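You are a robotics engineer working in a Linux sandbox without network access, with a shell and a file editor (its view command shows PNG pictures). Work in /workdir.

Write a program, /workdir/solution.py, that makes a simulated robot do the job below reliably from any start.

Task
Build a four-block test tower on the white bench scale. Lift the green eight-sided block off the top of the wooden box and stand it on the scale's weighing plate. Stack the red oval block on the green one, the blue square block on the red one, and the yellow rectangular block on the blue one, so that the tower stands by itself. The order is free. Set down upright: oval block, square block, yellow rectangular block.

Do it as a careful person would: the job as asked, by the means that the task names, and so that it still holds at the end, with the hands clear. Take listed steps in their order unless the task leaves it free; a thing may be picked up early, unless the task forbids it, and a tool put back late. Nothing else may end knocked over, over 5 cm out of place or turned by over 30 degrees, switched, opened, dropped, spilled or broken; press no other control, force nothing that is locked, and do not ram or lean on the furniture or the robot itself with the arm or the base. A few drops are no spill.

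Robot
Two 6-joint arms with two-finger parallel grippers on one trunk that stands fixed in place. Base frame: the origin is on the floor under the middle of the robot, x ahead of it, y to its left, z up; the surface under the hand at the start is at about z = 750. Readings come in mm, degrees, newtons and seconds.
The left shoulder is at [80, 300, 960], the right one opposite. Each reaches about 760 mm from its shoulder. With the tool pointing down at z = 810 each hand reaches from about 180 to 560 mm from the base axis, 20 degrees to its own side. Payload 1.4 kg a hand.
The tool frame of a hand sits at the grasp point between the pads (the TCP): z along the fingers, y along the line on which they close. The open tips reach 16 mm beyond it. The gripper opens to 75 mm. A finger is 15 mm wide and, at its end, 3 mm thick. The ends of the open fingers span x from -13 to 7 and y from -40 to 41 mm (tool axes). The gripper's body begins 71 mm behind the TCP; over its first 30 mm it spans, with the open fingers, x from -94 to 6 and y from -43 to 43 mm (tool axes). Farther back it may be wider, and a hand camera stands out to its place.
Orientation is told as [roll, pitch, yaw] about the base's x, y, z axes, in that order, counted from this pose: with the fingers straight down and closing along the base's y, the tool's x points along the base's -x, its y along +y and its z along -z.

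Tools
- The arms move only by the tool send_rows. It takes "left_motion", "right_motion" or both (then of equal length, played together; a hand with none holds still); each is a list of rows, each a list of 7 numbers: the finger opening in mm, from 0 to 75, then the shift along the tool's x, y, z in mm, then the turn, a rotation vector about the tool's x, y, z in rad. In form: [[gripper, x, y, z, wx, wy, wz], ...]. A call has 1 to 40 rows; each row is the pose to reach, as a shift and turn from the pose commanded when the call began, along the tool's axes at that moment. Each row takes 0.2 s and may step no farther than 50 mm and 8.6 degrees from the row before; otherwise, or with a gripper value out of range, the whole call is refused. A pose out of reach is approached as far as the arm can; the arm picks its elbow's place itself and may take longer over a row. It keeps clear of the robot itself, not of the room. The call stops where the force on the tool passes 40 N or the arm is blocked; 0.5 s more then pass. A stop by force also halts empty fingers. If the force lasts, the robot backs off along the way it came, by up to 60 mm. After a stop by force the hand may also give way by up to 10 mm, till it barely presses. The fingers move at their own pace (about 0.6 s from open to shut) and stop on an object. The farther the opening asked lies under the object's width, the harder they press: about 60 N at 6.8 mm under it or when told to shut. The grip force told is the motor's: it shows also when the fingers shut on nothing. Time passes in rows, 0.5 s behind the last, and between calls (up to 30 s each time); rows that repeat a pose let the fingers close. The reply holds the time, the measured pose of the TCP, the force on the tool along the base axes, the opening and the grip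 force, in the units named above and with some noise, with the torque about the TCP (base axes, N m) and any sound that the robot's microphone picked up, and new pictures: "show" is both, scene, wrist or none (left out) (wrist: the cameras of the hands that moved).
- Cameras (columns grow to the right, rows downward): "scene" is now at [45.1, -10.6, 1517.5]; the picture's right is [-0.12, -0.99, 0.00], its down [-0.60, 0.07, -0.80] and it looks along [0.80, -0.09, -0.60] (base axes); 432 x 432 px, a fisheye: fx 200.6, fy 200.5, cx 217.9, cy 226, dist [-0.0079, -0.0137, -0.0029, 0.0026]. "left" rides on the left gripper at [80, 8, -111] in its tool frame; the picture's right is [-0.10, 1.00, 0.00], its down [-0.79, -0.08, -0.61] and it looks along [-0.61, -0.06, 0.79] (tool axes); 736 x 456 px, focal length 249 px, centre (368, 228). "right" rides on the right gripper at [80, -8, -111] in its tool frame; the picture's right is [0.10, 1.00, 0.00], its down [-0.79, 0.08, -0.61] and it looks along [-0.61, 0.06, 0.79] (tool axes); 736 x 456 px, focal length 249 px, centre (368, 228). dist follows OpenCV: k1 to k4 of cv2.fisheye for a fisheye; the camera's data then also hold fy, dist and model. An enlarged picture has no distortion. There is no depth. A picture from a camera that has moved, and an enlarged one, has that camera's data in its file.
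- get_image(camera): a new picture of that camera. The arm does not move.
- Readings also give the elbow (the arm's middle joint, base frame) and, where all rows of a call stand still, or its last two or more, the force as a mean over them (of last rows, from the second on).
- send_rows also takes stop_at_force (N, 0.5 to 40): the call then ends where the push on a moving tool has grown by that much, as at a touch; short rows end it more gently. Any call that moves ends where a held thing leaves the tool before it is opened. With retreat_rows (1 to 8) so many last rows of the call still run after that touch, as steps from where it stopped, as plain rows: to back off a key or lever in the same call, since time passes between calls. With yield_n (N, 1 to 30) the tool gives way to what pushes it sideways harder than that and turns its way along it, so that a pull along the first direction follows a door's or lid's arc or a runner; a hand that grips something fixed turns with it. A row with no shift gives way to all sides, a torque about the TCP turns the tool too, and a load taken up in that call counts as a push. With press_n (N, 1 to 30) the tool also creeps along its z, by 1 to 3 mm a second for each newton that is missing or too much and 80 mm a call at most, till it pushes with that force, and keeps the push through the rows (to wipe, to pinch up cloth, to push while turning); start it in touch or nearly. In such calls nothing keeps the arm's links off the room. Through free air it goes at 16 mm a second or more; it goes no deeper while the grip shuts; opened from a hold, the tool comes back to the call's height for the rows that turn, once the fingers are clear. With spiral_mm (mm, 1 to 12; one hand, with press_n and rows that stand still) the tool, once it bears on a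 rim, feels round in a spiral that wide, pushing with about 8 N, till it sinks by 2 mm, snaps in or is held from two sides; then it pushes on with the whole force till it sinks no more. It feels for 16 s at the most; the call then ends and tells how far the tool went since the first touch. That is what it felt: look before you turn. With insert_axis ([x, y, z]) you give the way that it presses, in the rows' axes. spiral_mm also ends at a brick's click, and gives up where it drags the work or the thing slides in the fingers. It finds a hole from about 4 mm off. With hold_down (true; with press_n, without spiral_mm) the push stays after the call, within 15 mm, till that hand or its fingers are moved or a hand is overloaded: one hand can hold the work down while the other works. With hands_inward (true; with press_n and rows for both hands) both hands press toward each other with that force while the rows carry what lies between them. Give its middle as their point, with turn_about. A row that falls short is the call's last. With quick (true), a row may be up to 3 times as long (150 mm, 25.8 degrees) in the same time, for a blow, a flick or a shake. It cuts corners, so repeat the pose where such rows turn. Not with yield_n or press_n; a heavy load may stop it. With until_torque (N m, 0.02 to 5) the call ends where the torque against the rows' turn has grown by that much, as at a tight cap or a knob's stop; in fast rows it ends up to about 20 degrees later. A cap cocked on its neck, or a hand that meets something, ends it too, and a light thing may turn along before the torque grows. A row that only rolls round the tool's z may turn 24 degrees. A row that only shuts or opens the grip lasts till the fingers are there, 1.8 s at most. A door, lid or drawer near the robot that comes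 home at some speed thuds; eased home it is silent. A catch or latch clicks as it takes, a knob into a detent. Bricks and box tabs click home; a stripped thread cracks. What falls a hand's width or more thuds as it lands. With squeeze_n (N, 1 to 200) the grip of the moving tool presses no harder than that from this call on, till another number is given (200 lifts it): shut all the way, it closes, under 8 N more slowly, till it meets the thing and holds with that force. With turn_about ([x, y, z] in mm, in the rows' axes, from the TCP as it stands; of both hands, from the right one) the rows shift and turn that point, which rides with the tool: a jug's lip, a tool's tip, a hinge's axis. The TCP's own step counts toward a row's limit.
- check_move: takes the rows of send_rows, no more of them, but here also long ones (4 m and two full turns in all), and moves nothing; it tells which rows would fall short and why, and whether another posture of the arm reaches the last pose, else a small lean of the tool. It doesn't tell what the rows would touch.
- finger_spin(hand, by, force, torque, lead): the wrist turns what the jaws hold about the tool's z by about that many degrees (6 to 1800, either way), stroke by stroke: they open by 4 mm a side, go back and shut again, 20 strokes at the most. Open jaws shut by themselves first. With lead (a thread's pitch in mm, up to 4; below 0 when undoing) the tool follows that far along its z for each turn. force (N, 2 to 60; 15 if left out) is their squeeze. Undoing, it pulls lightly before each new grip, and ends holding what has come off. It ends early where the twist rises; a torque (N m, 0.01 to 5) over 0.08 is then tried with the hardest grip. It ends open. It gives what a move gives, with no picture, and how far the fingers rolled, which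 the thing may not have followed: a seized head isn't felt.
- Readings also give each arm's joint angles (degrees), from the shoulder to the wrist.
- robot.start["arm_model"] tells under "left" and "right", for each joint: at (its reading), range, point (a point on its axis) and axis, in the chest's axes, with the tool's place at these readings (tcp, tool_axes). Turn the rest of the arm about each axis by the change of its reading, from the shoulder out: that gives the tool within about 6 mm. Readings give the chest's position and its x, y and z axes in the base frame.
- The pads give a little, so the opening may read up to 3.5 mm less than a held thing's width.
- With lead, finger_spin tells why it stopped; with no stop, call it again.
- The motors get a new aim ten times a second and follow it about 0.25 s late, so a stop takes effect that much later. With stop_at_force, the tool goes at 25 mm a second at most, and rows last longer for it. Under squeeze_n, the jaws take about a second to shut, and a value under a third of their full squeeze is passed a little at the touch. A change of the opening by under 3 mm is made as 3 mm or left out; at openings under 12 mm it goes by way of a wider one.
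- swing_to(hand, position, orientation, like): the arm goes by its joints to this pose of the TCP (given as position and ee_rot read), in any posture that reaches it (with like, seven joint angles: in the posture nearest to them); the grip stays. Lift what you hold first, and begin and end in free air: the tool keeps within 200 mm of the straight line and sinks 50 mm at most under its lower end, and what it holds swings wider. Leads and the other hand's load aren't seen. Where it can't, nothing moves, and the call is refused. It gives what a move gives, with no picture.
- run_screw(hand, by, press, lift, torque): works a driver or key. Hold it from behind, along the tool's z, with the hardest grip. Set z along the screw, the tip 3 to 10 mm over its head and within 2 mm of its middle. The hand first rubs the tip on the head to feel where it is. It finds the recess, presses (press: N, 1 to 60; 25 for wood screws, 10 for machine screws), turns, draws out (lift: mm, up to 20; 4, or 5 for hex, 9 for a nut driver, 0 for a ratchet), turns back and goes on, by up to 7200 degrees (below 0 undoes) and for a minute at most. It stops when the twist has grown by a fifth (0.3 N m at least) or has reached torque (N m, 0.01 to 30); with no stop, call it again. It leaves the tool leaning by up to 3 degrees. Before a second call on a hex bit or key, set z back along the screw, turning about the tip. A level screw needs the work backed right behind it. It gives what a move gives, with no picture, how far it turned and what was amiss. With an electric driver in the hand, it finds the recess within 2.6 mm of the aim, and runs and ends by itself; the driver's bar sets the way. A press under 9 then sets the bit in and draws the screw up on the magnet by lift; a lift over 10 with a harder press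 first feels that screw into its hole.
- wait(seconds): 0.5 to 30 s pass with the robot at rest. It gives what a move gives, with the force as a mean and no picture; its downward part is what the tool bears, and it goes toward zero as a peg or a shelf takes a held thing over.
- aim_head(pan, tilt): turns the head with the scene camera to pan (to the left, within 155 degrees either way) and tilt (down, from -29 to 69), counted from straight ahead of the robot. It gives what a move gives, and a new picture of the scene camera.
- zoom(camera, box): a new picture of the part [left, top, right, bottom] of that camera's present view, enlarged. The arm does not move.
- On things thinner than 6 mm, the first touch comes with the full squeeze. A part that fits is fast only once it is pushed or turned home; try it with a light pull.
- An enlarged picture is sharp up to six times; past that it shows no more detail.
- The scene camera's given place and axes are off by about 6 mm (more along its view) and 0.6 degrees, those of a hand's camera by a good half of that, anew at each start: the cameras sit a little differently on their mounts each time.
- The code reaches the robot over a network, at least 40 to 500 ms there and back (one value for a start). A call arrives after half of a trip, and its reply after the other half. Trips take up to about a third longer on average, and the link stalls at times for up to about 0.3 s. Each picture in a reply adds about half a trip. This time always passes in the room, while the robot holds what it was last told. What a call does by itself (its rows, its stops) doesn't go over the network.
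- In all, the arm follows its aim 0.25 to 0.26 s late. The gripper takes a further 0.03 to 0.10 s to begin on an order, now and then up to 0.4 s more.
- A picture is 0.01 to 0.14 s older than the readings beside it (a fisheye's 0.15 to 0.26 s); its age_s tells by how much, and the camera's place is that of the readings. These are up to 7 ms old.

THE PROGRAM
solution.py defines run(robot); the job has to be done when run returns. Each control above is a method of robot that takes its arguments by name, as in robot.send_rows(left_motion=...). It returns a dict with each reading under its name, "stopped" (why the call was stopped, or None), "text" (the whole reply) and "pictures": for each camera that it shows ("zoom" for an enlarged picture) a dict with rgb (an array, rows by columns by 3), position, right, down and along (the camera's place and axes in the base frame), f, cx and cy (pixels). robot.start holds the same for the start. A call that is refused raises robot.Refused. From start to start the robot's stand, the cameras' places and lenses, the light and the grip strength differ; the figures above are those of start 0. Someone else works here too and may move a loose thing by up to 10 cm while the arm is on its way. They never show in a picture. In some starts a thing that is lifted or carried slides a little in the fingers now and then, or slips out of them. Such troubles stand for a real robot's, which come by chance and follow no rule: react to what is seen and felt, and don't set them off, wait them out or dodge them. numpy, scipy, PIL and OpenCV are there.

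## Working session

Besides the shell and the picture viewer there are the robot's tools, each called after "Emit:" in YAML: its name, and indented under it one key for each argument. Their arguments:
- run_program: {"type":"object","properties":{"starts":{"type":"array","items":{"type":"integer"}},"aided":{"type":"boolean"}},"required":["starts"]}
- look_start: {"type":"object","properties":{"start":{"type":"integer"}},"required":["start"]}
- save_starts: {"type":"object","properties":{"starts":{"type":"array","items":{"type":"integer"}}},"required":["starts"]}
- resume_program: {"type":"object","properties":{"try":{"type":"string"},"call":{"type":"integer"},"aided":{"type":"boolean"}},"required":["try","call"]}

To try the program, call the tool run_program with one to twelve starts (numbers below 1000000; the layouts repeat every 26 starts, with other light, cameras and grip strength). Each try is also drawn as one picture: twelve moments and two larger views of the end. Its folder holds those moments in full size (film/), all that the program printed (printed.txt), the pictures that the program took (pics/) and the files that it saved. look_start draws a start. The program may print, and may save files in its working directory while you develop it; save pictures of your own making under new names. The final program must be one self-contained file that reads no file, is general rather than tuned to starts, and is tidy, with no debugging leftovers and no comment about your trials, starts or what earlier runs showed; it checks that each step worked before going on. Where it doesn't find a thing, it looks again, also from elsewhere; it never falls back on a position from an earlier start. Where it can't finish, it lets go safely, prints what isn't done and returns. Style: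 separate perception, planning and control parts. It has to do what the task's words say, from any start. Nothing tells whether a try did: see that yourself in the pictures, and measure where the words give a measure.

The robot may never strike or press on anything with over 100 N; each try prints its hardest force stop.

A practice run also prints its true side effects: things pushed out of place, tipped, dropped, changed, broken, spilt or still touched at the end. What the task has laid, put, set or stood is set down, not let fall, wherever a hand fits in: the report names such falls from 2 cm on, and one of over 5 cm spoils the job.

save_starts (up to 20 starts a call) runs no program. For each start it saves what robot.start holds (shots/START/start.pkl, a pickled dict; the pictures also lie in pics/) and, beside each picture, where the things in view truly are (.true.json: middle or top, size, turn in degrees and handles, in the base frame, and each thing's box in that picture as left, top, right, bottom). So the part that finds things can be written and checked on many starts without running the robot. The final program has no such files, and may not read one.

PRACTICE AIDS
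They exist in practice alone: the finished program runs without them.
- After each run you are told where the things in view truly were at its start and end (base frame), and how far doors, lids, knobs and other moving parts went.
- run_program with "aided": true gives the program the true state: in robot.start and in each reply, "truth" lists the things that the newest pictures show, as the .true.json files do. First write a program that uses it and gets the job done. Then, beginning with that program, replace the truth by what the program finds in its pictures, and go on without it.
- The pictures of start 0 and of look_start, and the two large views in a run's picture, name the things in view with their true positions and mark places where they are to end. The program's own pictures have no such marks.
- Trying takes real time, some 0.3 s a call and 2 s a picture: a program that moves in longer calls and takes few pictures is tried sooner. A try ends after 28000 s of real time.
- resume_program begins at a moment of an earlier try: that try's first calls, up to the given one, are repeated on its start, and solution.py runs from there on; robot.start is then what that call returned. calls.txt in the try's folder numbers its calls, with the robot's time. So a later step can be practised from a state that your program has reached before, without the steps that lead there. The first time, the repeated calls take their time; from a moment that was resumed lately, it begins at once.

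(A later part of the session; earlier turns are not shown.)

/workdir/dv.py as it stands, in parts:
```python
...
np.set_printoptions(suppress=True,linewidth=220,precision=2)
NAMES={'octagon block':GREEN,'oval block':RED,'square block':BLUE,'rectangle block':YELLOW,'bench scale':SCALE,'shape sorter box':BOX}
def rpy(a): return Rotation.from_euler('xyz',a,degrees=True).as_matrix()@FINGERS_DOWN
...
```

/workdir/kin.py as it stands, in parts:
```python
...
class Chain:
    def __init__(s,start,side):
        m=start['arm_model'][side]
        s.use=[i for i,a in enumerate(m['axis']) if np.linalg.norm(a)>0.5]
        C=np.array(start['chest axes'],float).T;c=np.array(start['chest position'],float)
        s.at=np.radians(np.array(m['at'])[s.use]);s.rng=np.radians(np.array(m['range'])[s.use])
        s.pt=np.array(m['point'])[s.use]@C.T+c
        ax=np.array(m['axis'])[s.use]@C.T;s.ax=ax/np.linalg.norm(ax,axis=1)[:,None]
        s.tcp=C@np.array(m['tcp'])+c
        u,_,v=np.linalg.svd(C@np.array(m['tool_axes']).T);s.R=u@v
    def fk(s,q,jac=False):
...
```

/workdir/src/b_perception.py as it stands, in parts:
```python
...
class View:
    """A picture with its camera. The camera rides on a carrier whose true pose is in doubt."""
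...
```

View /workdir/pics/m1.png

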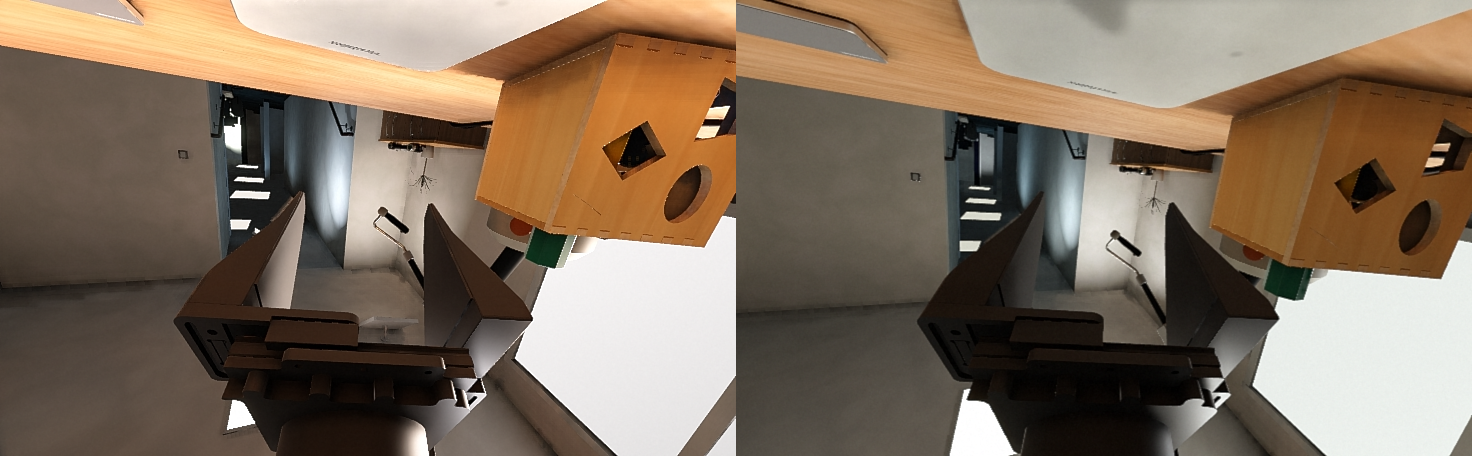

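```bash
cd /workdir; df -h . | tail -1; python3 - <<'E'
from dv import *
from scipy.optimize import least_squares
obs={'left':np.array([[-65.58,-24.5],[68,-35.5]]),'right':np.array([[-67.25,-35.5],[66.98,-25.5]])}
M={}
for side in obs:
    ms=[]
    for s in range(40):
        st=pickle.load(open(f'shots/{s}/start.pkl','rb'))
        ms.append(View(st['pictures'][side],Pose(np.array(st[side+'_position']),rpy(st[side+'_ee_rot']))).mount)
    M[side]=Pose(np.mean([m.p for m in ms],0),Rotation.from_matrix([m.R for m in ms]).mean().as_matrix());print(M[side].p)
for y in (38,38.5,39,39.5):
    def f(x):
        o=[]
        for side in obs:
            l=M[side].local(np.array([[x[0],-y+x[2],x[1]],[x[0],y+x[2],x[1]]]));o+=list((l[:,:2]/l[:,2:]*249.3-obs[side]).ravel())
        return o
    r=least_squares(f,[4,16,0]);print(y,r.x,r.fun)
E
cat > src/a_geometry.py <<'E'
"""Builds a four-block tower (green, red, blue, yellow) on the bench scale.

Parts: geometry, perception, planning, control, and the task that joins them.
Lengths are in mm, angles in radians unless a name says degrees.
"""
from dataclasses import dataclass, field

import cv2
import numpy as np
from scipy.spatial import ConvexHull
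from scipy.spatial.transform import Rotation

# ======================================================================
# Geometry
# ======================================================================

DEG = np.pi / 180
AHEAD, LEFT, UP = np.eye(3)
FINGERS_DOWN = np.diag([-1.0, 1.0, -1.0])
UPSIDE_DOWN = np.diag([1.0, -1.0, -1.0])
TABLE_Z = 750.0
PLATE_Z = TABLE_Z + 18.0
BLOCK_HEIGHT = 40.0


class Mishap(Exception):
    """A step did not work out; the scene has to be looked at afresh."""


def turn(vector):
    """The rotation matrices of rotation vectors."""
    vector = np.array(vector, float)
    return Rotation.from_rotvec(vector.reshape(-1, 3)).as_matrix().reshape(vector.shape + (3,))


def turn_about(axis, angle):
    return turn(np.multiply.outer(angle, axis))


def turn_vector(matrix):
    return Rotation.from_matrix(matrix).as_rotvec()


def unit(vector):
    return vector / np.maximum(np.linalg.norm(vector, axis=-1, keepdims=True), 1e-9)


def turn_between(a, b):
    """The shortest rotation that takes direction a to direction b."""
    axis = np.cross(a, b)
    if np.linalg.norm(axis) < 1e-6:
        axis = 1e-6 * unit(np.cross(a, [0.8, 0.36, 0.48]))
    return turn_about(unit(axis), np.arctan2(np.linalg.norm(axis), a @ b))


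def level_distance(a, b):
    return np.linalg.norm((a - b)[..., :2], axis=-1)


def leaning(heading, lean):
    """Tool axes with a level closing line and the fingers leaning toward a heading."""
    return turn_about(UP, heading) @ turn_about(-LEFT, lean) @ FINGERS_DOWN


def circle(count):
    return np.arange(count) * 2 * np.pi / count


@dataclass(frozen=True, eq=False)
class Pose:
    """A place and axes, or an array of them."""
    p: np.ndarray = field(default_factory=lambda: np.zeros(3))
    R: np.ndarray = field(default_factory=lambda: np.eye(3))

    def __matmul__(self, other):
        return Pose(self.p + (self.R @ other.p[..., None])[..., 0], self.R @ other.R)

    def __getitem__(self, index):
        return Pose(self.p[index], self.R[index])

    def inverse(self):
        return Pose(-self.R.T @ self.p, self.R.T)

    def place(self, points):
        return points @ np.swapaxes(self.R, -1, -2) + (self.p if self.p.ndim == 1 else self.p[..., None, :])

    def local(self, points):
        return (points - self.p) @ self.R

    def shifted(self, offset):
        return Pose(self.p + offset, self.R)

    def nudged(self, step):
        """Shifted by step[:3] and turned about its own origin by step[3:]."""
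        return Pose(self.p + step[:3], turn(step[3:]) @ self.R)

    def beyond(self, other):
        """The step that nudges the other pose into this one."""
        return np.r_[self.p - other.p, turn_vector(self.R @ other.R.T)]


def stacked(poses):
    return Pose(np.array([pose.p for pose in poses]), np.array([pose.R for pose in poses]))


class Solid:
    """A convex solid, bounded by planes."""

    def __init__(self, corners):
        self.corners = np.asarray(corners, float)
        self.half = np.abs(self.corners).max(axis=0)
        planes = np.unique(ConvexHull(self.corners).equations.round(5), axis=0)
        self.normals, self.offsets = planes[:, :3], -planes[:, 3]

    def hides(self, eye, points, margin):
        """Which points the solid, grown by the margin, covers as seen from the eye."""
        slope = (points - eye) @ self.normals.T
        room = self.offsets + margin - self.normals @ eye
        reach = room / np.where(np.abs(slope) < 1e-9, 1e-9, slope)
        enter = np.where(slope <= -1e-9, reach, 0.0).max(axis=1)
        leave = np.where(slope <= -1e-9, 1.0, reach).min(axis=1)
        return enter < np.minimum(leave, 1.0)


class Prism(Solid):
    """A prism along z with rounded edges, and sample points along those edges."""

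    def __init__(self, outline, height, rounding, spacing):
        super().__init__([[x, y, z] for x, y in outline for z in (-height / 2, height / 2)])
        self.rounding = rounding
        along = unit(np.roll(outline, -1, axis=0) - outline)
        out = np.c_[along[:, 1], -along[:, 0], np.zeros(len(outline))]
        before = np.roll(out, 1, axis=0)
        mitre = (out + before) / (1 + (out * before).sum(axis=1, keepdims=True))
        core = np.c_[outline, np.zeros(len(outline))] - rounding * mitre
        rise = UP * (height / 2 - rounding)
        edges = []
        for k, corner in enumerate(core):
            following = core[(k + 1) % len(core)]
            edges += [(corner + rise, following + rise, out[k], UP),
                      (corner - rise, following - rise, out[k], -UP),
                      (corner - rise, corner + rise, out[k], before[k])]
        samples = []
        for start, end, face_a, face_b in edges:
            count = max(1, round(np.linalg.norm(end - start) / spacing))
            samples += [(start + (end - start) * (k + 0.5) / count, unit(end - start), face_a, face_b)
                        for k in range(count)]
        self.edge_points, self.edge_ways, self.face_a, self.face_b = map(np.array, zip(*samples))
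        self.sharp = (self.face_a * self.face_b).sum(axis=1) < 0.8

    def seen_edges(self, eye):
        """Points, directions, outward normals and an on-outline flag of the edges facing the eye."""
        sight = unit(eye - self.edge_points)
        a, b = (self.face_a * sight).sum(axis=1), (self.face_b * sight).sum(axis=1)
        outline = (a > 0) != (b > 0)
        keep = outline | (self.sharp & (np.minimum(a, b) > 0.15))
        sight, ways, outline = sight[keep], self.edge_ways[keep], outline[keep]
        middle = unit(self.face_a[keep] + self.face_b[keep])
        side = unit(np.cross(ways, sight))
        side *= np.where((side * middle).sum(axis=1, keepdims=True) < 0, -1, 1)
        points = self.edge_points[keep] + self.rounding * np.where(outline[:, None], side, middle)
        return points, ways, side, outline

    def extent(self, direction):
        """How far the prism reaches from its middle in a direction of its own frame."""
        return (direction @ self.corners.T).max(axis=-1)


def rectangle(length, width):
    return np.array([[1, -1], [1, 1], [-1, 1], [-1, -1]]) * [length / 2, width / 2]


def ellipse(length, width, corners):
    angles = circle(corners) + np.pi / corners
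    return np.c_[length * np.cos(angles), width * np.sin(angles)] / (2 * np.cos(np.pi / corners))


def rounded_rectangle(length, width, radius):
    return np.array([centre + radius * np.array([np.cos(angle), np.sin(angle)])
                     for k, centre in enumerate(rectangle(length - 2 * radius, width - 2 * radius))
                     for angle in (k - 1 + np.linspace(0, 1, 5)) * np.pi / 2])


@dataclass(frozen=True, eq=False)
class Kind:
    """A sort of thing.

    folds: how many times it looks the same in a full turn about its axis.
    flats: the bearings, in its own frame, of the sides that it can lie on and is best held by.
    """
    name: str
    shape: Prism
    colour: str
    folds: int
    flats: tuple = ()

    def resting_faces(self):
        return np.array([-UP, UP] + [turn_about(UP, angle) @ AHEAD for angle in self.flats])

    def settled(self, R):
        """The orientation in which it would come to rest from this one."""
        faces = self.resting_faces() @ R.T
        return turn_between(faces[faces[:, 2].argmin()], -UP) @ R

    def resting(self, place, floor, R):
        return Pose(np.array([place[0], place[1], floor + self.shape.extent(-R[2])]), R)

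    def foot_z(self, pose):
        return pose.p[2] - self.shape.extent(-pose.R[2])

    def top_z(self, pose):
        return pose.p[2] + self.shape.extent(pose.R[2])

    def covers(self, pose, point, margin=0.0):
        """Whether a point lies over the upright thing, seen from above."""
        return (np.abs(pose.local(point)[..., :2]) < self.shape.half[:2] + margin).all(axis=-1)


def _block(name, outline, rounding, colour, folds, flats):
    return Kind(name, Prism(outline, BLOCK_HEIGHT, rounding, 2.5), colour, folds, tuple(flats))


GREEN = _block("green eight-sided block", ellipse(32.7, 32.7, 8), 1.6, "green", 8, circle(8))
RED = _block("red oval block", ellipse(45, 31, 48), 1.45, "red", 2, circle(2) + np.pi / 2)
BLUE = _block("blue square block", rectangle(28, 28), 1.6, "blue", 4, circle(4))
YELLOW = _block("yellow rectangular block", rectangle(38, 24), 1.7, "yellow", 2, circle(4))
SCALE = Kind("bench scale", Prism(rounded_rectangle(220, 170, 18), 5, 1.5, 6.0), "white", 2)
BOX = Kind("wooden box", Prism(rectangle(140, 142), 143, 0.5, 8.0), "wood", 4)
BLOCKS = (GREEN, RED, BLUE, YELLOW)
PLATE_MIDDLE = np.array([18.0, 0.0, 0.0])


def is_upright(pose):
    return abs(pose.R[2, 2]) > np.cos(8 * DEG)


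@dataclass
class Scene:
    """What is known of the bench. The scale's x axis points away from its display."""
    scale: Pose = None
    box: Pose = None
    tower: list = field(default_factory=list)
    loose: dict = field(default_factory=dict)
    bare_spots: np.ndarray = None
    bare_room: np.ndarray = None

    def things(self, without=None):
        known = [(SCALE, self.scale), (BOX, self.box), *zip(BLOCKS, self.tower), *self.loose.items()]
        return [(kind, pose) for kind, pose in known if pose is not None and kind is not without]

    def tower_top_z(self):
        return PLATE_Z + BLOCK_HEIGHT * len(self.tower)


# ----------------------------------------------------------------------
# The hand and the arm
# ----------------------------------------------------------------------

FULL_OPENING = 75.0
FINGERTIPS = np.array([[7.0, 0.0, 16.0], [-10.0, 0.0, 16.0]])


def finger_section(z):
    """A finger's span along the tool's x, and its thickness, at this z."""
    back = FINGERTIPS[0, 2] - z
    return FINGERTIPS[0, 0], FINGERTIPS[1, 0] - 0.9 * back, 3.0 + 0.26 * back


def finger_solids(opening):
    return [Solid([[x, side * (opening / 2 + y), z] for z in (16.0, -65.0)
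                   for near, far, thickness in [finger_section(z)] for x in (near, far) for y in (0, thickness)])
            for side in (-1, 1)]


class Chain:
    """Kinematics of one arm: a turning base, three parallel joints and a two-joint wrist."""

    def __init__(self, start, side):
        model = start["arm_model"][side]
        chest = Pose(np.array(start["chest position"], float), np.array(start["chest axes"], float).T)
        used = [k for k, axis in enumerate(model["axis"]) if np.any(axis)]
        self.home, self.limits = np.radians(model["at"])[used], np.radians(model["range"])[used]
        points = chest.place(np.array(model["point"], float)[used])
        self.axes = unit(np.array(model["axis"], float)[used] @ chest.R.T)
        tool_axes = Rotation.from_matrix(np.array(model["tool_axes"], float).T).as_matrix()
        self.tool = chest @ Pose(np.array(model["tcp"], float), tool_axes)
        wrist = points[5] + self.axes[5] * ((points[4] - points[5]) @ self.axes[5])
        self.base, self.sense = points[0], np.sign(self.axes[0, 2])
        self.ahead = unit(np.cross(self.axes[1], UP))
        plane = (np.vstack([points[1:4], wrist]) - self.base) @ np.array([self.ahead, UP]).T
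        links = np.diff(plane, axis=0)
        self.shoulder, self.lengths = plane[0], np.linalg.norm(links, axis=1)
        self.slopes = np.arctan2(links[:, 0], links[:, 1]) % (2 * np.pi)
        self.wrist = self.tool.local(wrist)
        self.limits[2, 0] = self.home[2] - (self.slopes[1] - self.slopes[0])

    def forward(self, joints):
        """The tool's pose, and the places of the elbow and the two wrist joints."""
        moved = joints - self.home
        swing = turn_about(UP, self.sense * moved[..., 0])
        pitch = np.cumsum(moved[..., 1:4], axis=-1)
        out = self.shoulder[0] + np.cumsum(self.lengths * np.sin(self.slopes + pitch), axis=-1)
        high = self.shoulder[1] + np.cumsum(self.lengths * np.cos(self.slopes + pitch), axis=-1)
        points = self.base + out[..., None] * (swing @ self.ahead)[..., None, :] + high[..., None] * UP
        R = (swing @ turn_about(self.axes[1], pitch[..., 2]) @ turn_about(self.axes[4], moved[..., 4])
             @ turn_about(self.axes[5], moved[..., 5]) @ self.tool.R)
        return Pose(points[..., 2, :] - R @ self.wrist, R), points

    def inverse(self, pose):
        """The joint angles for a pose. Out of reach, the elbow comes out straight."""
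        wrist = pose.p + pose.R @ self.wrist - self.base
        swing = np.arctan2(wrist @ np.cross(UP, self.ahead), wrist @ self.ahead)
        basis = np.array([self.axes[1], self.axes[4], np.cross(self.axes[1], self.axes[4])]).T
        hand = np.sign(self.axes[5] @ basis[:, 2])
        skew = np.arcsin(hand * self.axes[5] @ basis[:, 0])
        rest = (basis.T @ turn_about(UP, -swing) @ pose.R @ self.tool.R.T
                @ turn_about(self.axes[4], skew) @ basis)
        pitch = np.arctan2(-rest[..., 1, 2], rest[..., 2, 2])
        sway = np.arcsin(np.clip(rest[..., 0, 2], -1, 1)) - skew
        roll = hand * np.arctan2(-rest[..., 0, 1], rest[..., 0, 0])
        upper, fore, last = self.lengths
        out = np.hypot(wrist[..., 0], wrist[..., 1]) - self.shoulder[0] - last * np.sin(self.slopes[2] + pitch)
        high = wrist[..., 2] - self.shoulder[1] - last * np.cos(self.slopes[2] + pitch)
        bend = np.arccos(np.clip((out ** 2 + high ** 2 - upper ** 2 - fore ** 2) / (2 * upper * fore), -1, 1))
        slope = np.arctan2(out, high) - np.arctan2(fore * np.sin(bend), upper + fore * np.cos(bend))
        first, second = slope - self.slopes[0], slope + bend - self.slopes[1]
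        return self.home + np.stack([self.sense * swing, first, second - first, pitch - second, sway, roll], -1)

    def slack(self, joints):
        """How far each joint is from the end of its range."""
        return np.minimum(joints - self.limits[:, 0], self.limits[:, 1] - joints)
E
cat > t8.py <<'E'
import numpy as np,pickle,types,sys
S=types.ModuleType('S');sys.modules['S']=S;exec(open('src/a_geometry.py').read(),S.__dict__);globals().update({k:v for k,v in S.__dict__.items() if not k.startswith('__')})
import kin
for s in (0,1,6):
  st=pickle.load(open(f'shots/{s}/start.pkl','rb'))
  for side in ('left','right'):
    c=Chain(st,side);k=kin.Chain(st,side)
    q=c.home+np.random.uniform(-.5,.5,(200,6))
    P,_=c.forward(q);q2=c.inverse(P)
    print(np.abs(q-q2).max()/DEG,max(np.linalg.norm(k.fk(x)[0]-p) for x,p in zip(q,P.p)),max(np.abs(k.fk(x)[1]-R).max() for x,R in zip(q,P.R)),c.limits[2]/DEG,c.wrist,c.forward(q[0])[0].p.shape)
E
python3 t8.py
```

```text
/dev/vda        252G  1.7G   80G   3% /
[  80.45    7.8  -111.15]
[  80.37   -7.85 -111.19]
38 [ 7.9  10.94  0.3 ] [-0.88  0.03 -0.9  -0.3   1.2  -0.36  0.48  0.92]
38.5 [ 6.97 12.5   0.3 ] [-0.73  0.02 -0.69 -0.31  1.   -0.38  0.34  0.91]
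39 [ 6.05 14.06  0.31] [-0.6   0.01 -0.49 -0.33  0.8  -0.39  0.2   0.9 ]
39.5 [ 5.12 15.62  0.31] [-0.46 -0.   -0.3  -0.35  0.6  -0.41  0.06  0.9 ]
0.0008863253912313227 0.04325195747437685 6.661338147750939e-16 [ 13.75971259 175.        ] [-4.39868512e+01 -6.02136823e-02 -1.66313321e+02] (3,)
0.00023014180990922606 0.05426278625036855 6.661338147750939e-16 [ 13.75657668 175.        ] [-4.40702713e+01  3.12874937e-02 -1.66292299e+02] (3,)
0.0009403453583310182 0.035542542839902755 7.771561172376096e-16 [ 13.73693214 175.        ] [-4.39303802e+01 -2.75469633e-02 -1.66258159e+02] (3,)
0.0018524161745316638 0.01616845071150503 7.771561172376096e-16 [ 13.7651695 175.       ] [-4.39599127e+01 -2.26947506e-02 -1.66292345e+02] (3,)
0.000835993524591994 0.038048200191711665 6.661338147750939e-16 [ 13.7777919 175.       ] [-4.39604865e+01  8.42401656e-03 -1.66243066e+02] (3,)
0.0018361700347384337 0.03256482770071728 1.2212453270876722e-15 [ 13.74749886 175.        ] [-4.40368176e+01  1.02874051e-03 -1.66278573e+02] (3,)
```

```bash
cd /workdir; ls . src runs; wc -l src/*; cat src/b_perception.py | sed -n 1,60p; cat dv.py
```

```text
.:
dv.py
kin.py
mont.py
pics
runs
shots
solution.py
src
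start0
t1.py
t2.py
t3.py
t4.py
t5.py
t6.py
t7.py
t8.py
tab.py

runs:
003_start1
004_start0
004_start1
004_start2
004_start3
004_start5
004_start6

src:
a_geometry.py
b_perception.py
  331 src/a_geometry.py
  266 src/b_perception.py
  597 total


# ======================================================================
# Perception
# ======================================================================

def colour_score(rgb, colour):
    """How well each pixel has the colour, from 0 to 1."""
    r, g, b = np.moveaxis(rgb, -1, 0)
    top = rgb.max(axis=-1) + 20.0
    if colour == "red":
        score = ((r - g) - 1.2 * np.abs(g - b)) / top / 0.45
    elif colour == "green":
        score = np.minimum((g - r) / 0.35, (g - b) / 0.12) / top
    elif colour == "blue":
        score = np.minimum((b - r) / 0.35, (b - g) / 0.2) / top
    elif colour == "yellow":
        score = np.minimum((2 * g - r - b) / 0.45, (r - 0.85 * g) / 0.1) / top
    elif colour == "white":
        score = np.minimum(1.3 - 3.5 * (top - 20 - rgb.min(axis=-1)) / top, (top - 90) / 50)
    else:
        score = np.zeros_like(r)
    return np.clip(score, 0, 1).astype(np.float32)


def sample(image, pixels):
    """The image read between its pixels; pixels has the shape (m, n, 2)."""
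    return cv2.remap(image, pixels.astype(np.float32), None, cv2.INTER_LINEAR,
                     borderMode=cv2.BORDER_REPLICATE)


class View:
    """A picture with its camera. The camera rides on a carrier whose true pose is in doubt."""

    def __init__(self, picture, carrier=None):
        self.rgb = cv2.GaussianBlur(np.asarray(picture["rgb"], np.float32), (0, 0), 0.9)
        axes = np.array([picture["right"], picture["down"], picture["along"]], float).T
        camera = Pose(np.array(picture["position"], float), Rotation.from_matrix(axes).as_matrix())
        self.carrier = camera if carrier is None else carrier
        self.mount = self.carrier.inverse() @ camera
        self.focal = np.array([picture["f"], picture.get("fy", picture["f"])], float)
        self.centre = np.array([picture["cx"], picture["cy"]], float) - 0.5
        self.fisheye = picture["dist"] if picture.get("model") == "fisheye" else None
        self.size = np.array(self.rgb.shape[1::-1])
        self.blinds = []
        self._scores = {}

    @property
    def camera(self):
        return self.carrier @ self.mount

    def score(self, colour):
        if colour not in self._scores:
            self._scores[colour] = colour_score(self.rgb, colour)
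        return self._scores[colour]

    def project(self, points):
        local = self.camera.local(points)
        flat = local[..., :2] / np.maximum(local[..., 2:], 1.0)
        if self.fisheye is not None:
import glob,pickle,sys,time,json,types
_src=''.join(open(f).read() for f in sorted(glob.glob('/workdir/src/[a-y]_*.py')))
S=types.ModuleType('S');sys.modules['S']=S
exec(compile(_src,'SRC','exec'),S.__dict__)
globals().update({k:v for k,v in S.__dict__.items() if not k.startswith('__')})
np.set_printoptions(suppress=True,linewidth=220,precision=2)
NAMES={'octagon block':GREEN,'oval block':RED,'square block':BLUE,'rectangle block':YELLOW,'bench scale':SCALE,'shape sorter box':BOX}
def rpy(a): return Rotation.from_euler('xyz',a,degrees=True).as_matrix()@FINGERS_DOWN
def true_pose(t):
    R=yawed((t['yaw']+90)*DEG)
    if t['tilt']>45: R=R@turn([0,np.pi/2,0])
    return Pose(np.array(t['centre'],float)+(UP*6.5 if t['name']=='bench scale' else 0),R)
def truths(s):
    th={}
    for c in ['scene','left','right']:
        for t in json.load(open(f'/workdir/shots/{s%26}/pics/000_{c}.true.json'))['things']:
            if t['name'] in NAMES: th[NAMES[t['name']]]=true_pose(t)
    return th
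def draw(view,bodies,k=1,crop=None):
    im=cv2.resize(view.rgb.astype(np.uint8),None,fx=k,fy=k,interpolation=cv2.INTER_CUBIC)[:,:,::-1].copy()
    for b in bodies:
        e=trace_edges(view,b,bodies)
        for p,o in zip(e.pixels,e.outline):
            cv2.circle(im,tuple(int(round(x)) for x in ((p+.5)*k-.5)),1,(255,0,255) if o else (255,255,0),-1)
    return im
def tile(ims,cols,out):
    h=max(i.shape[0] for i in ims);w=max(i.shape[1] for i in ims)
    M=np.zeros((((len(ims)+cols-1)//cols)*h,cols*w,3),np.uint8)
    for k,i in enumerate(ims): M[(k//cols)*h:(k//cols)*h+i.shape[0],(k%cols)*w:(k%cols)*w+i.shape[1]]=i
    cv2.imwrite(out,M)
```

```bash
cd /workdir && ls && cat src/a_geometry.py
```

```text
dv.py
kin.py
mont.py
pics
runs
shots
solution.py
src
start0
t1.py
t2.py
t3.py
t4.py
t5.py
t6.py
t7.py
t8.py
tab.py
"""Builds a four-block tower (green, red, blue, yellow) on the bench scale.

Parts: geometry, perception, planning, control, and the task that joins them.
Lengths are in mm, angles in radians unless a name says degrees.
"""
from dataclasses import dataclass, field

import cv2
import numpy as np
from scipy.spatial import ConvexHull
from scipy.spatial.transform import Rotation

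# ======================================================================
# Geometry
# ======================================================================

DEG = np.pi / 180
AHEAD, LEFT, UP = np.eye(3)
FINGERS_DOWN = np.diag([-1.0, 1.0, -1.0])
UPSIDE_DOWN = np.diag([1.0, -1.0, -1.0])
TABLE_Z = 750.0
PLATE_Z = TABLE_Z + 18.0
BLOCK_HEIGHT = 40.0


class Mishap(Exception):
    """A step did not work out; the scene has to be looked at afresh."""


def turn(vector):
    """The rotation matrices of rotation vectors."""
    vector = np.array(vector, float)
    return Rotation.from_rotvec(vector.reshape(-1, 3)).as_matrix().reshape(vector.shape + (3,))


def turn_about(axis, angle):
    return turn(np.multiply.outer(angle, axis))


def turn_vector(matrix):
    return Rotation.from_matrix(matrix).as_rotvec()


def unit(vector):
    return vector / np.maximum(np.linalg.norm(vector, axis=-1, keepdims=True), 1e-9)


def turn_between(a, b):
    """The shortest rotation that takes direction a to direction b."""
    axis = np.cross(a, b)
    if np.linalg.norm(axis) < 1e-6:
        axis = 1e-6 * unit(np.cross(a, [0.8, 0.36, 0.48]))
    return turn_about(unit(axis), np.arctan2(np.linalg.norm(axis), a @ b))


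def level_distance(a, b):
    return np.linalg.norm((a - b)[..., :2], axis=-1)


def leaning(heading, lean):
    """Tool axes with a level closing line and the fingers leaning toward a heading."""
    return turn_about(UP, heading) @ turn_about(-LEFT, lean) @ FINGERS_DOWN


def circle(count):
    return np.arange(count) * 2 * np.pi / count


@dataclass(frozen=True, eq=False)
class Pose:
    """A place and axes, or an array of them."""
    p: np.ndarray = field(default_factory=lambda: np.zeros(3))
    R: np.ndarray = field(default_factory=lambda: np.eye(3))

    def __matmul__(self, other):
        return Pose(self.p + (self.R @ other.p[..., None])[..., 0], self.R @ other.R)

    def __getitem__(self, index):
        return Pose(self.p[index], self.R[index])

    def inverse(self):
        return Pose(-self.R.T @ self.p, self.R.T)

    def place(self, points):
        return points @ np.swapaxes(self.R, -1, -2) + (self.p if self.p.ndim == 1 else self.p[..., None, :])

    def local(self, points):
        return (points - self.p) @ self.R

    def shifted(self, offset):
        return Pose(self.p + offset, self.R)

    def nudged(self, step):
        """Shifted by step[:3] and turned about its own origin by step[3:]."""
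        return Pose(self.p + step[:3], turn(step[3:]) @ self.R)

    def beyond(self, other):
        """The step that nudges the other pose into this one."""
        return np.r_[self.p - other.p, turn_vector(self.R @ other.R.T)]


def stacked(poses):
    return Pose(np.array([pose.p for pose in poses]), np.array([pose.R for pose in poses]))


class Solid:
    """A convex solid, bounded by planes."""

    def __init__(self, corners):
        self.corners = np.asarray(corners, float)
        self.half = np.abs(self.corners).max(axis=0)
        planes = np.unique(ConvexHull(self.corners).equations.round(5), axis=0)
        self.normals, self.offsets = planes[:, :3], -planes[:, 3]

    def hides(self, eye, points, margin):
        """Which points the solid, grown by the margin, covers as seen from the eye."""
        slope = (points - eye) @ self.normals.T
        room = self.offsets + margin - self.normals @ eye
        reach = room / np.where(np.abs(slope) < 1e-9, 1e-9, slope)
        enter = np.where(slope <= -1e-9, reach, 0.0).max(axis=1)
        leave = np.where(slope <= -1e-9, 1.0, reach).min(axis=1)
        return enter < np.minimum(leave, 1.0)


class Prism(Solid):
    """A prism along z with rounded edges, and sample points along those edges."""

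    def __init__(self, outline, height, rounding, spacing):
        super().__init__([[x, y, z] for x, y in outline for z in (-height / 2, height / 2)])
        self.rounding = rounding
        along = unit(np.roll(outline, -1, axis=0) - outline)
        out = np.c_[along[:, 1], -along[:, 0], np.zeros(len(outline))]
        before = np.roll(out, 1, axis=0)
        mitre = (out + before) / (1 + (out * before).sum(axis=1, keepdims=True))
        core = np.c_[outline, np.zeros(len(outline))] - rounding * mitre
        rise = UP * (height / 2 - rounding)
        edges = []
        for k, corner in enumerate(core):
            following = core[(k + 1) % len(core)]
            edges += [(corner + rise, following + rise, out[k], UP),
                      (corner - rise, following - rise, out[k], -UP),
                      (corner - rise, corner + rise, out[k], before[k])]
        samples = []
        for start, end, face_a, face_b in edges:
            count = max(1, round(np.linalg.norm(end - start) / spacing))
            samples += [(start + (end - start) * (k + 0.5) / count, unit(end - start), face_a, face_b)
                        for k in range(count)]
        self.edge_points, self.edge_ways, self.face_a, self.face_b = map(np.array, zip(*samples))
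        self.sharp = (self.face_a * self.face_b).sum(axis=1) < 0.8

    def seen_edges(self, eye):
        """Points, directions, outward normals and an on-outline flag of the edges facing the eye."""
        sight = unit(eye - self.edge_points)
        a, b = (self.face_a * sight).sum(axis=1), (self.face_b * sight).sum(axis=1)
        outline = (a > 0) != (b > 0)
        keep = outline | (self.sharp & (np.minimum(a, b) > 0.15))
        sight, ways, outline = sight[keep], self.edge_ways[keep], outline[keep]
        middle = unit(self.face_a[keep] + self.face_b[keep])
        side = unit(np.cross(ways, sight))
        side *= np.where((side * middle).sum(axis=1, keepdims=True) < 0, -1, 1)
        points = self.edge_points[keep] + self.rounding * np.where(outline[:, None], side, middle)
        return points, ways, side, outline

    def extent(self, direction):
        """How far the prism reaches from its middle in a direction of its own frame."""
        return (direction @ self.corners.T).max(axis=-1)


def rectangle(length, width):
    return np.array([[1, -1], [1, 1], [-1, 1], [-1, -1]]) * [length / 2, width / 2]


def ellipse(length, width, corners):
    angles = circle(corners) + np.pi / corners
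    return np.c_[length * np.cos(angles), width * np.sin(angles)] / (2 * np.cos(np.pi / corners))


def rounded_rectangle(length, width, radius):
    return np.array([centre + radius * np.array([np.cos(angle), np.sin(angle)])
                     for k, centre in enumerate(rectangle(length - 2 * radius, width - 2 * radius))
                     for angle in (k - 1 + np.linspace(0, 1, 5)) * np.pi / 2])


@dataclass(frozen=True, eq=False)
class Kind:
    """A sort of thing.

    folds: how many times it looks the same in a full turn about its axis.
    flats: the bearings, in its own frame, of the sides that it can lie on and is best held by.
    """
    name: str
    shape: Prism
    colour: str
    folds: int
    flats: tuple = ()

    def resting_faces(self):
        return np.array([-UP, UP] + [turn_about(UP, angle) @ AHEAD for angle in self.flats])

    def settled(self, R):
        """The orientation in which it would come to rest from this one."""
        faces = self.resting_faces() @ R.T
        return turn_between(faces[faces[:, 2].argmin()], -UP) @ R

    def resting(self, place, floor, R):
        return Pose(np.array([place[0], place[1], floor + self.shape.extent(-R[2])]), R)

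    def foot_z(self, pose):
        return pose.p[2] - self.shape.extent(-pose.R[2])

    def top_z(self, pose):
        return pose.p[2] + self.shape.extent(pose.R[2])

    def covers(self, pose, point, margin=0.0):
        """Whether a point lies over the upright thing, seen from above."""
        return (np.abs(pose.local(point)[..., :2]) < self.shape.half[:2] + margin).all(axis=-1)


def _block(name, outline, rounding, colour, folds, flats):
    return Kind(name, Prism(outline, BLOCK_HEIGHT, rounding, 2.5), colour, folds, tuple(flats))


GREEN = _block("green eight-sided block", ellipse(32.7, 32.7, 8), 1.6, "green", 8, circle(8))
RED = _block("red oval block", ellipse(45, 31, 48), 1.45, "red", 2, circle(2) + np.pi / 2)
BLUE = _block("blue square block", rectangle(28, 28), 1.6, "blue", 4, circle(4))
YELLOW = _block("yellow rectangular block", rectangle(38, 24), 1.7, "yellow", 2, circle(4))
SCALE = Kind("bench scale", Prism(rounded_rectangle(220, 170, 18), 5, 1.5, 6.0), "white", 2)
BOX = Kind("wooden box", Prism(rectangle(140, 142), 143, 0.5, 8.0), "wood", 4)
BLOCKS = (GREEN, RED, BLUE, YELLOW)
PLATE_MIDDLE = np.array([18.0, 0.0, 0.0])


def is_upright(pose):
    return abs(pose.R[2, 2]) > np.cos(8 * DEG)


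@dataclass
class Scene:
    """What is known of the bench. The scale's x axis points away from its display."""
    scale: Pose = None
    box: Pose = None
    tower: list = field(default_factory=list)
    loose: dict = field(default_factory=dict)
    bare_spots: np.ndarray = None
    bare_room: np.ndarray = None

    def things(self, without=None):
        known = [(SCALE, self.scale), (BOX, self.box), *zip(BLOCKS, self.tower), *self.loose.items()]
        return [(kind, pose) for kind, pose in known if pose is not None and kind is not without]

    def tower_top_z(self):
        return PLATE_Z + BLOCK_HEIGHT * len(self.tower)


# ----------------------------------------------------------------------
# The hand and the arm
# ----------------------------------------------------------------------

FULL_OPENING = 75.0
FINGERTIPS = np.array([[7.0, 0.0, 16.0], [-10.0, 0.0, 16.0]])


def finger_section(z):
    """A finger's span along the tool's x, and its thickness, at this z."""
    back = FINGERTIPS[0, 2] - z
    return FINGERTIPS[0, 0], FINGERTIPS[1, 0] - 0.9 * back, 3.0 + 0.26 * back


def finger_solids(opening):
    return [Solid([[x, side * (opening / 2 + y), z] for z in (16.0, -65.0)
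                   for near, far, thickness in [finger_section(z)] for x in (near, far) for y in (0, thickness)])
            for side in (-1, 1)]


class Chain:
    """Kinematics of one arm: a turning base, three parallel joints and a two-joint wrist."""

    def __init__(self, start, side):
        model = start["arm_model"][side]
        chest = Pose(np.array(start["chest position"], float), np.array(start["chest axes"], float).T)
        used = [k for k, axis in enumerate(model["axis"]) if np.any(axis)]
        self.home, self.limits = np.radians(model["at"])[used], np.radians(model["range"])[used]
        points = chest.place(np.array(model["point"], float)[used])
        self.axes = unit(np.array(model["axis"], float)[used] @ chest.R.T)
        tool_axes = Rotation.from_matrix(np.array(model["tool_axes"], float).T).as_matrix()
        self.tool = chest @ Pose(np.array(model["tcp"], float), tool_axes)
        wrist = points[5] + self.axes[5] * ((points[4] - points[5]) @ self.axes[5])
        self.base, self.sense = points[0], np.sign(self.axes[0, 2])
        self.ahead = unit(np.cross(self.axes[1], UP))
        plane = (np.vstack([points[1:4], wrist]) - self.base) @ np.array([self.ahead, UP]).T
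        links = np.diff(plane, axis=0)
        self.shoulder, self.lengths = plane[0], np.linalg.norm(links, axis=1)
        self.slopes = np.arctan2(links[:, 0], links[:, 1]) % (2 * np.pi)
        self.wrist = self.tool.local(wrist)
        self.limits[2, 0] = self.home[2] - (self.slopes[1] - self.slopes[0])

    def forward(self, joints):
        """The tool's pose, and the places of the elbow and the two wrist joints."""
        moved = joints - self.home
        swing = turn_about(UP, self.sense * moved[..., 0])
        pitch = np.cumsum(moved[..., 1:4], axis=-1)
        out = self.shoulder[0] + np.cumsum(self.lengths * np.sin(self.slopes + pitch), axis=-1)
        high = self.shoulder[1] + np.cumsum(self.lengths * np.cos(self.slopes + pitch), axis=-1)
        points = self.base + out[..., None] * (swing @ self.ahead)[..., None, :] + high[..., None] * UP
        R = (swing @ turn_about(self.axes[1], pitch[..., 2]) @ turn_about(self.axes[4], moved[..., 4])
             @ turn_about(self.axes[5], moved[..., 5]) @ self.tool.R)
        return Pose(points[..., 2, :] - R @ self.wrist, R), points

    def inverse(self, pose):
        """The joint angles for a pose. Out of reach, the elbow comes out straight."""
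        wrist = pose.p + pose.R @ self.wrist - self.base
        swing = np.arctan2(wrist @ np.cross(UP, self.ahead), wrist @ self.ahead)
        basis = np.array([self.axes[1], self.axes[4], np.cross(self.axes[1], self.axes[4])]).T
        hand = np.sign(self.axes[5] @ basis[:, 2])
        skew = np.arcsin(hand * self.axes[5] @ basis[:, 0])
        rest = (basis.T @ turn_about(UP, -swing) @ pose.R @ self.tool.R.T
                @ turn_about(self.axes[4], skew) @ basis)
        pitch = np.arctan2(-rest[..., 1, 2], rest[..., 2, 2])
        sway = np.arcsin(np.clip(rest[..., 0, 2], -1, 1)) - skew
        roll = hand * np.arctan2(-rest[..., 0, 1], rest[..., 0, 0])
        upper, fore, last = self.lengths
        out = np.hypot(wrist[..., 0], wrist[..., 1]) - self.shoulder[0] - last * np.sin(self.slopes[2] + pitch)
        high = wrist[..., 2] - self.shoulder[1] - last * np.cos(self.slopes[2] + pitch)
        bend = np.arccos(np.clip((out ** 2 + high ** 2 - upper ** 2 - fore ** 2) / (2 * upper * fore), -1, 1))
        slope = np.arctan2(out, high) - np.arctan2(fore * np.sin(bend), upper + fore * np.cos(bend))
        first, second = slope - self.slopes[0], slope + bend - self.slopes[1]
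        return self.home + np.stack([self.sense * swing, first, second - first, pitch - second, sway, roll], -1)

    def slack(self, joints):
        """How far each joint is from the end of its range."""
        return np.minimum(joints - self.limits[:, 0], self.limits[:, 1] - joints)
```

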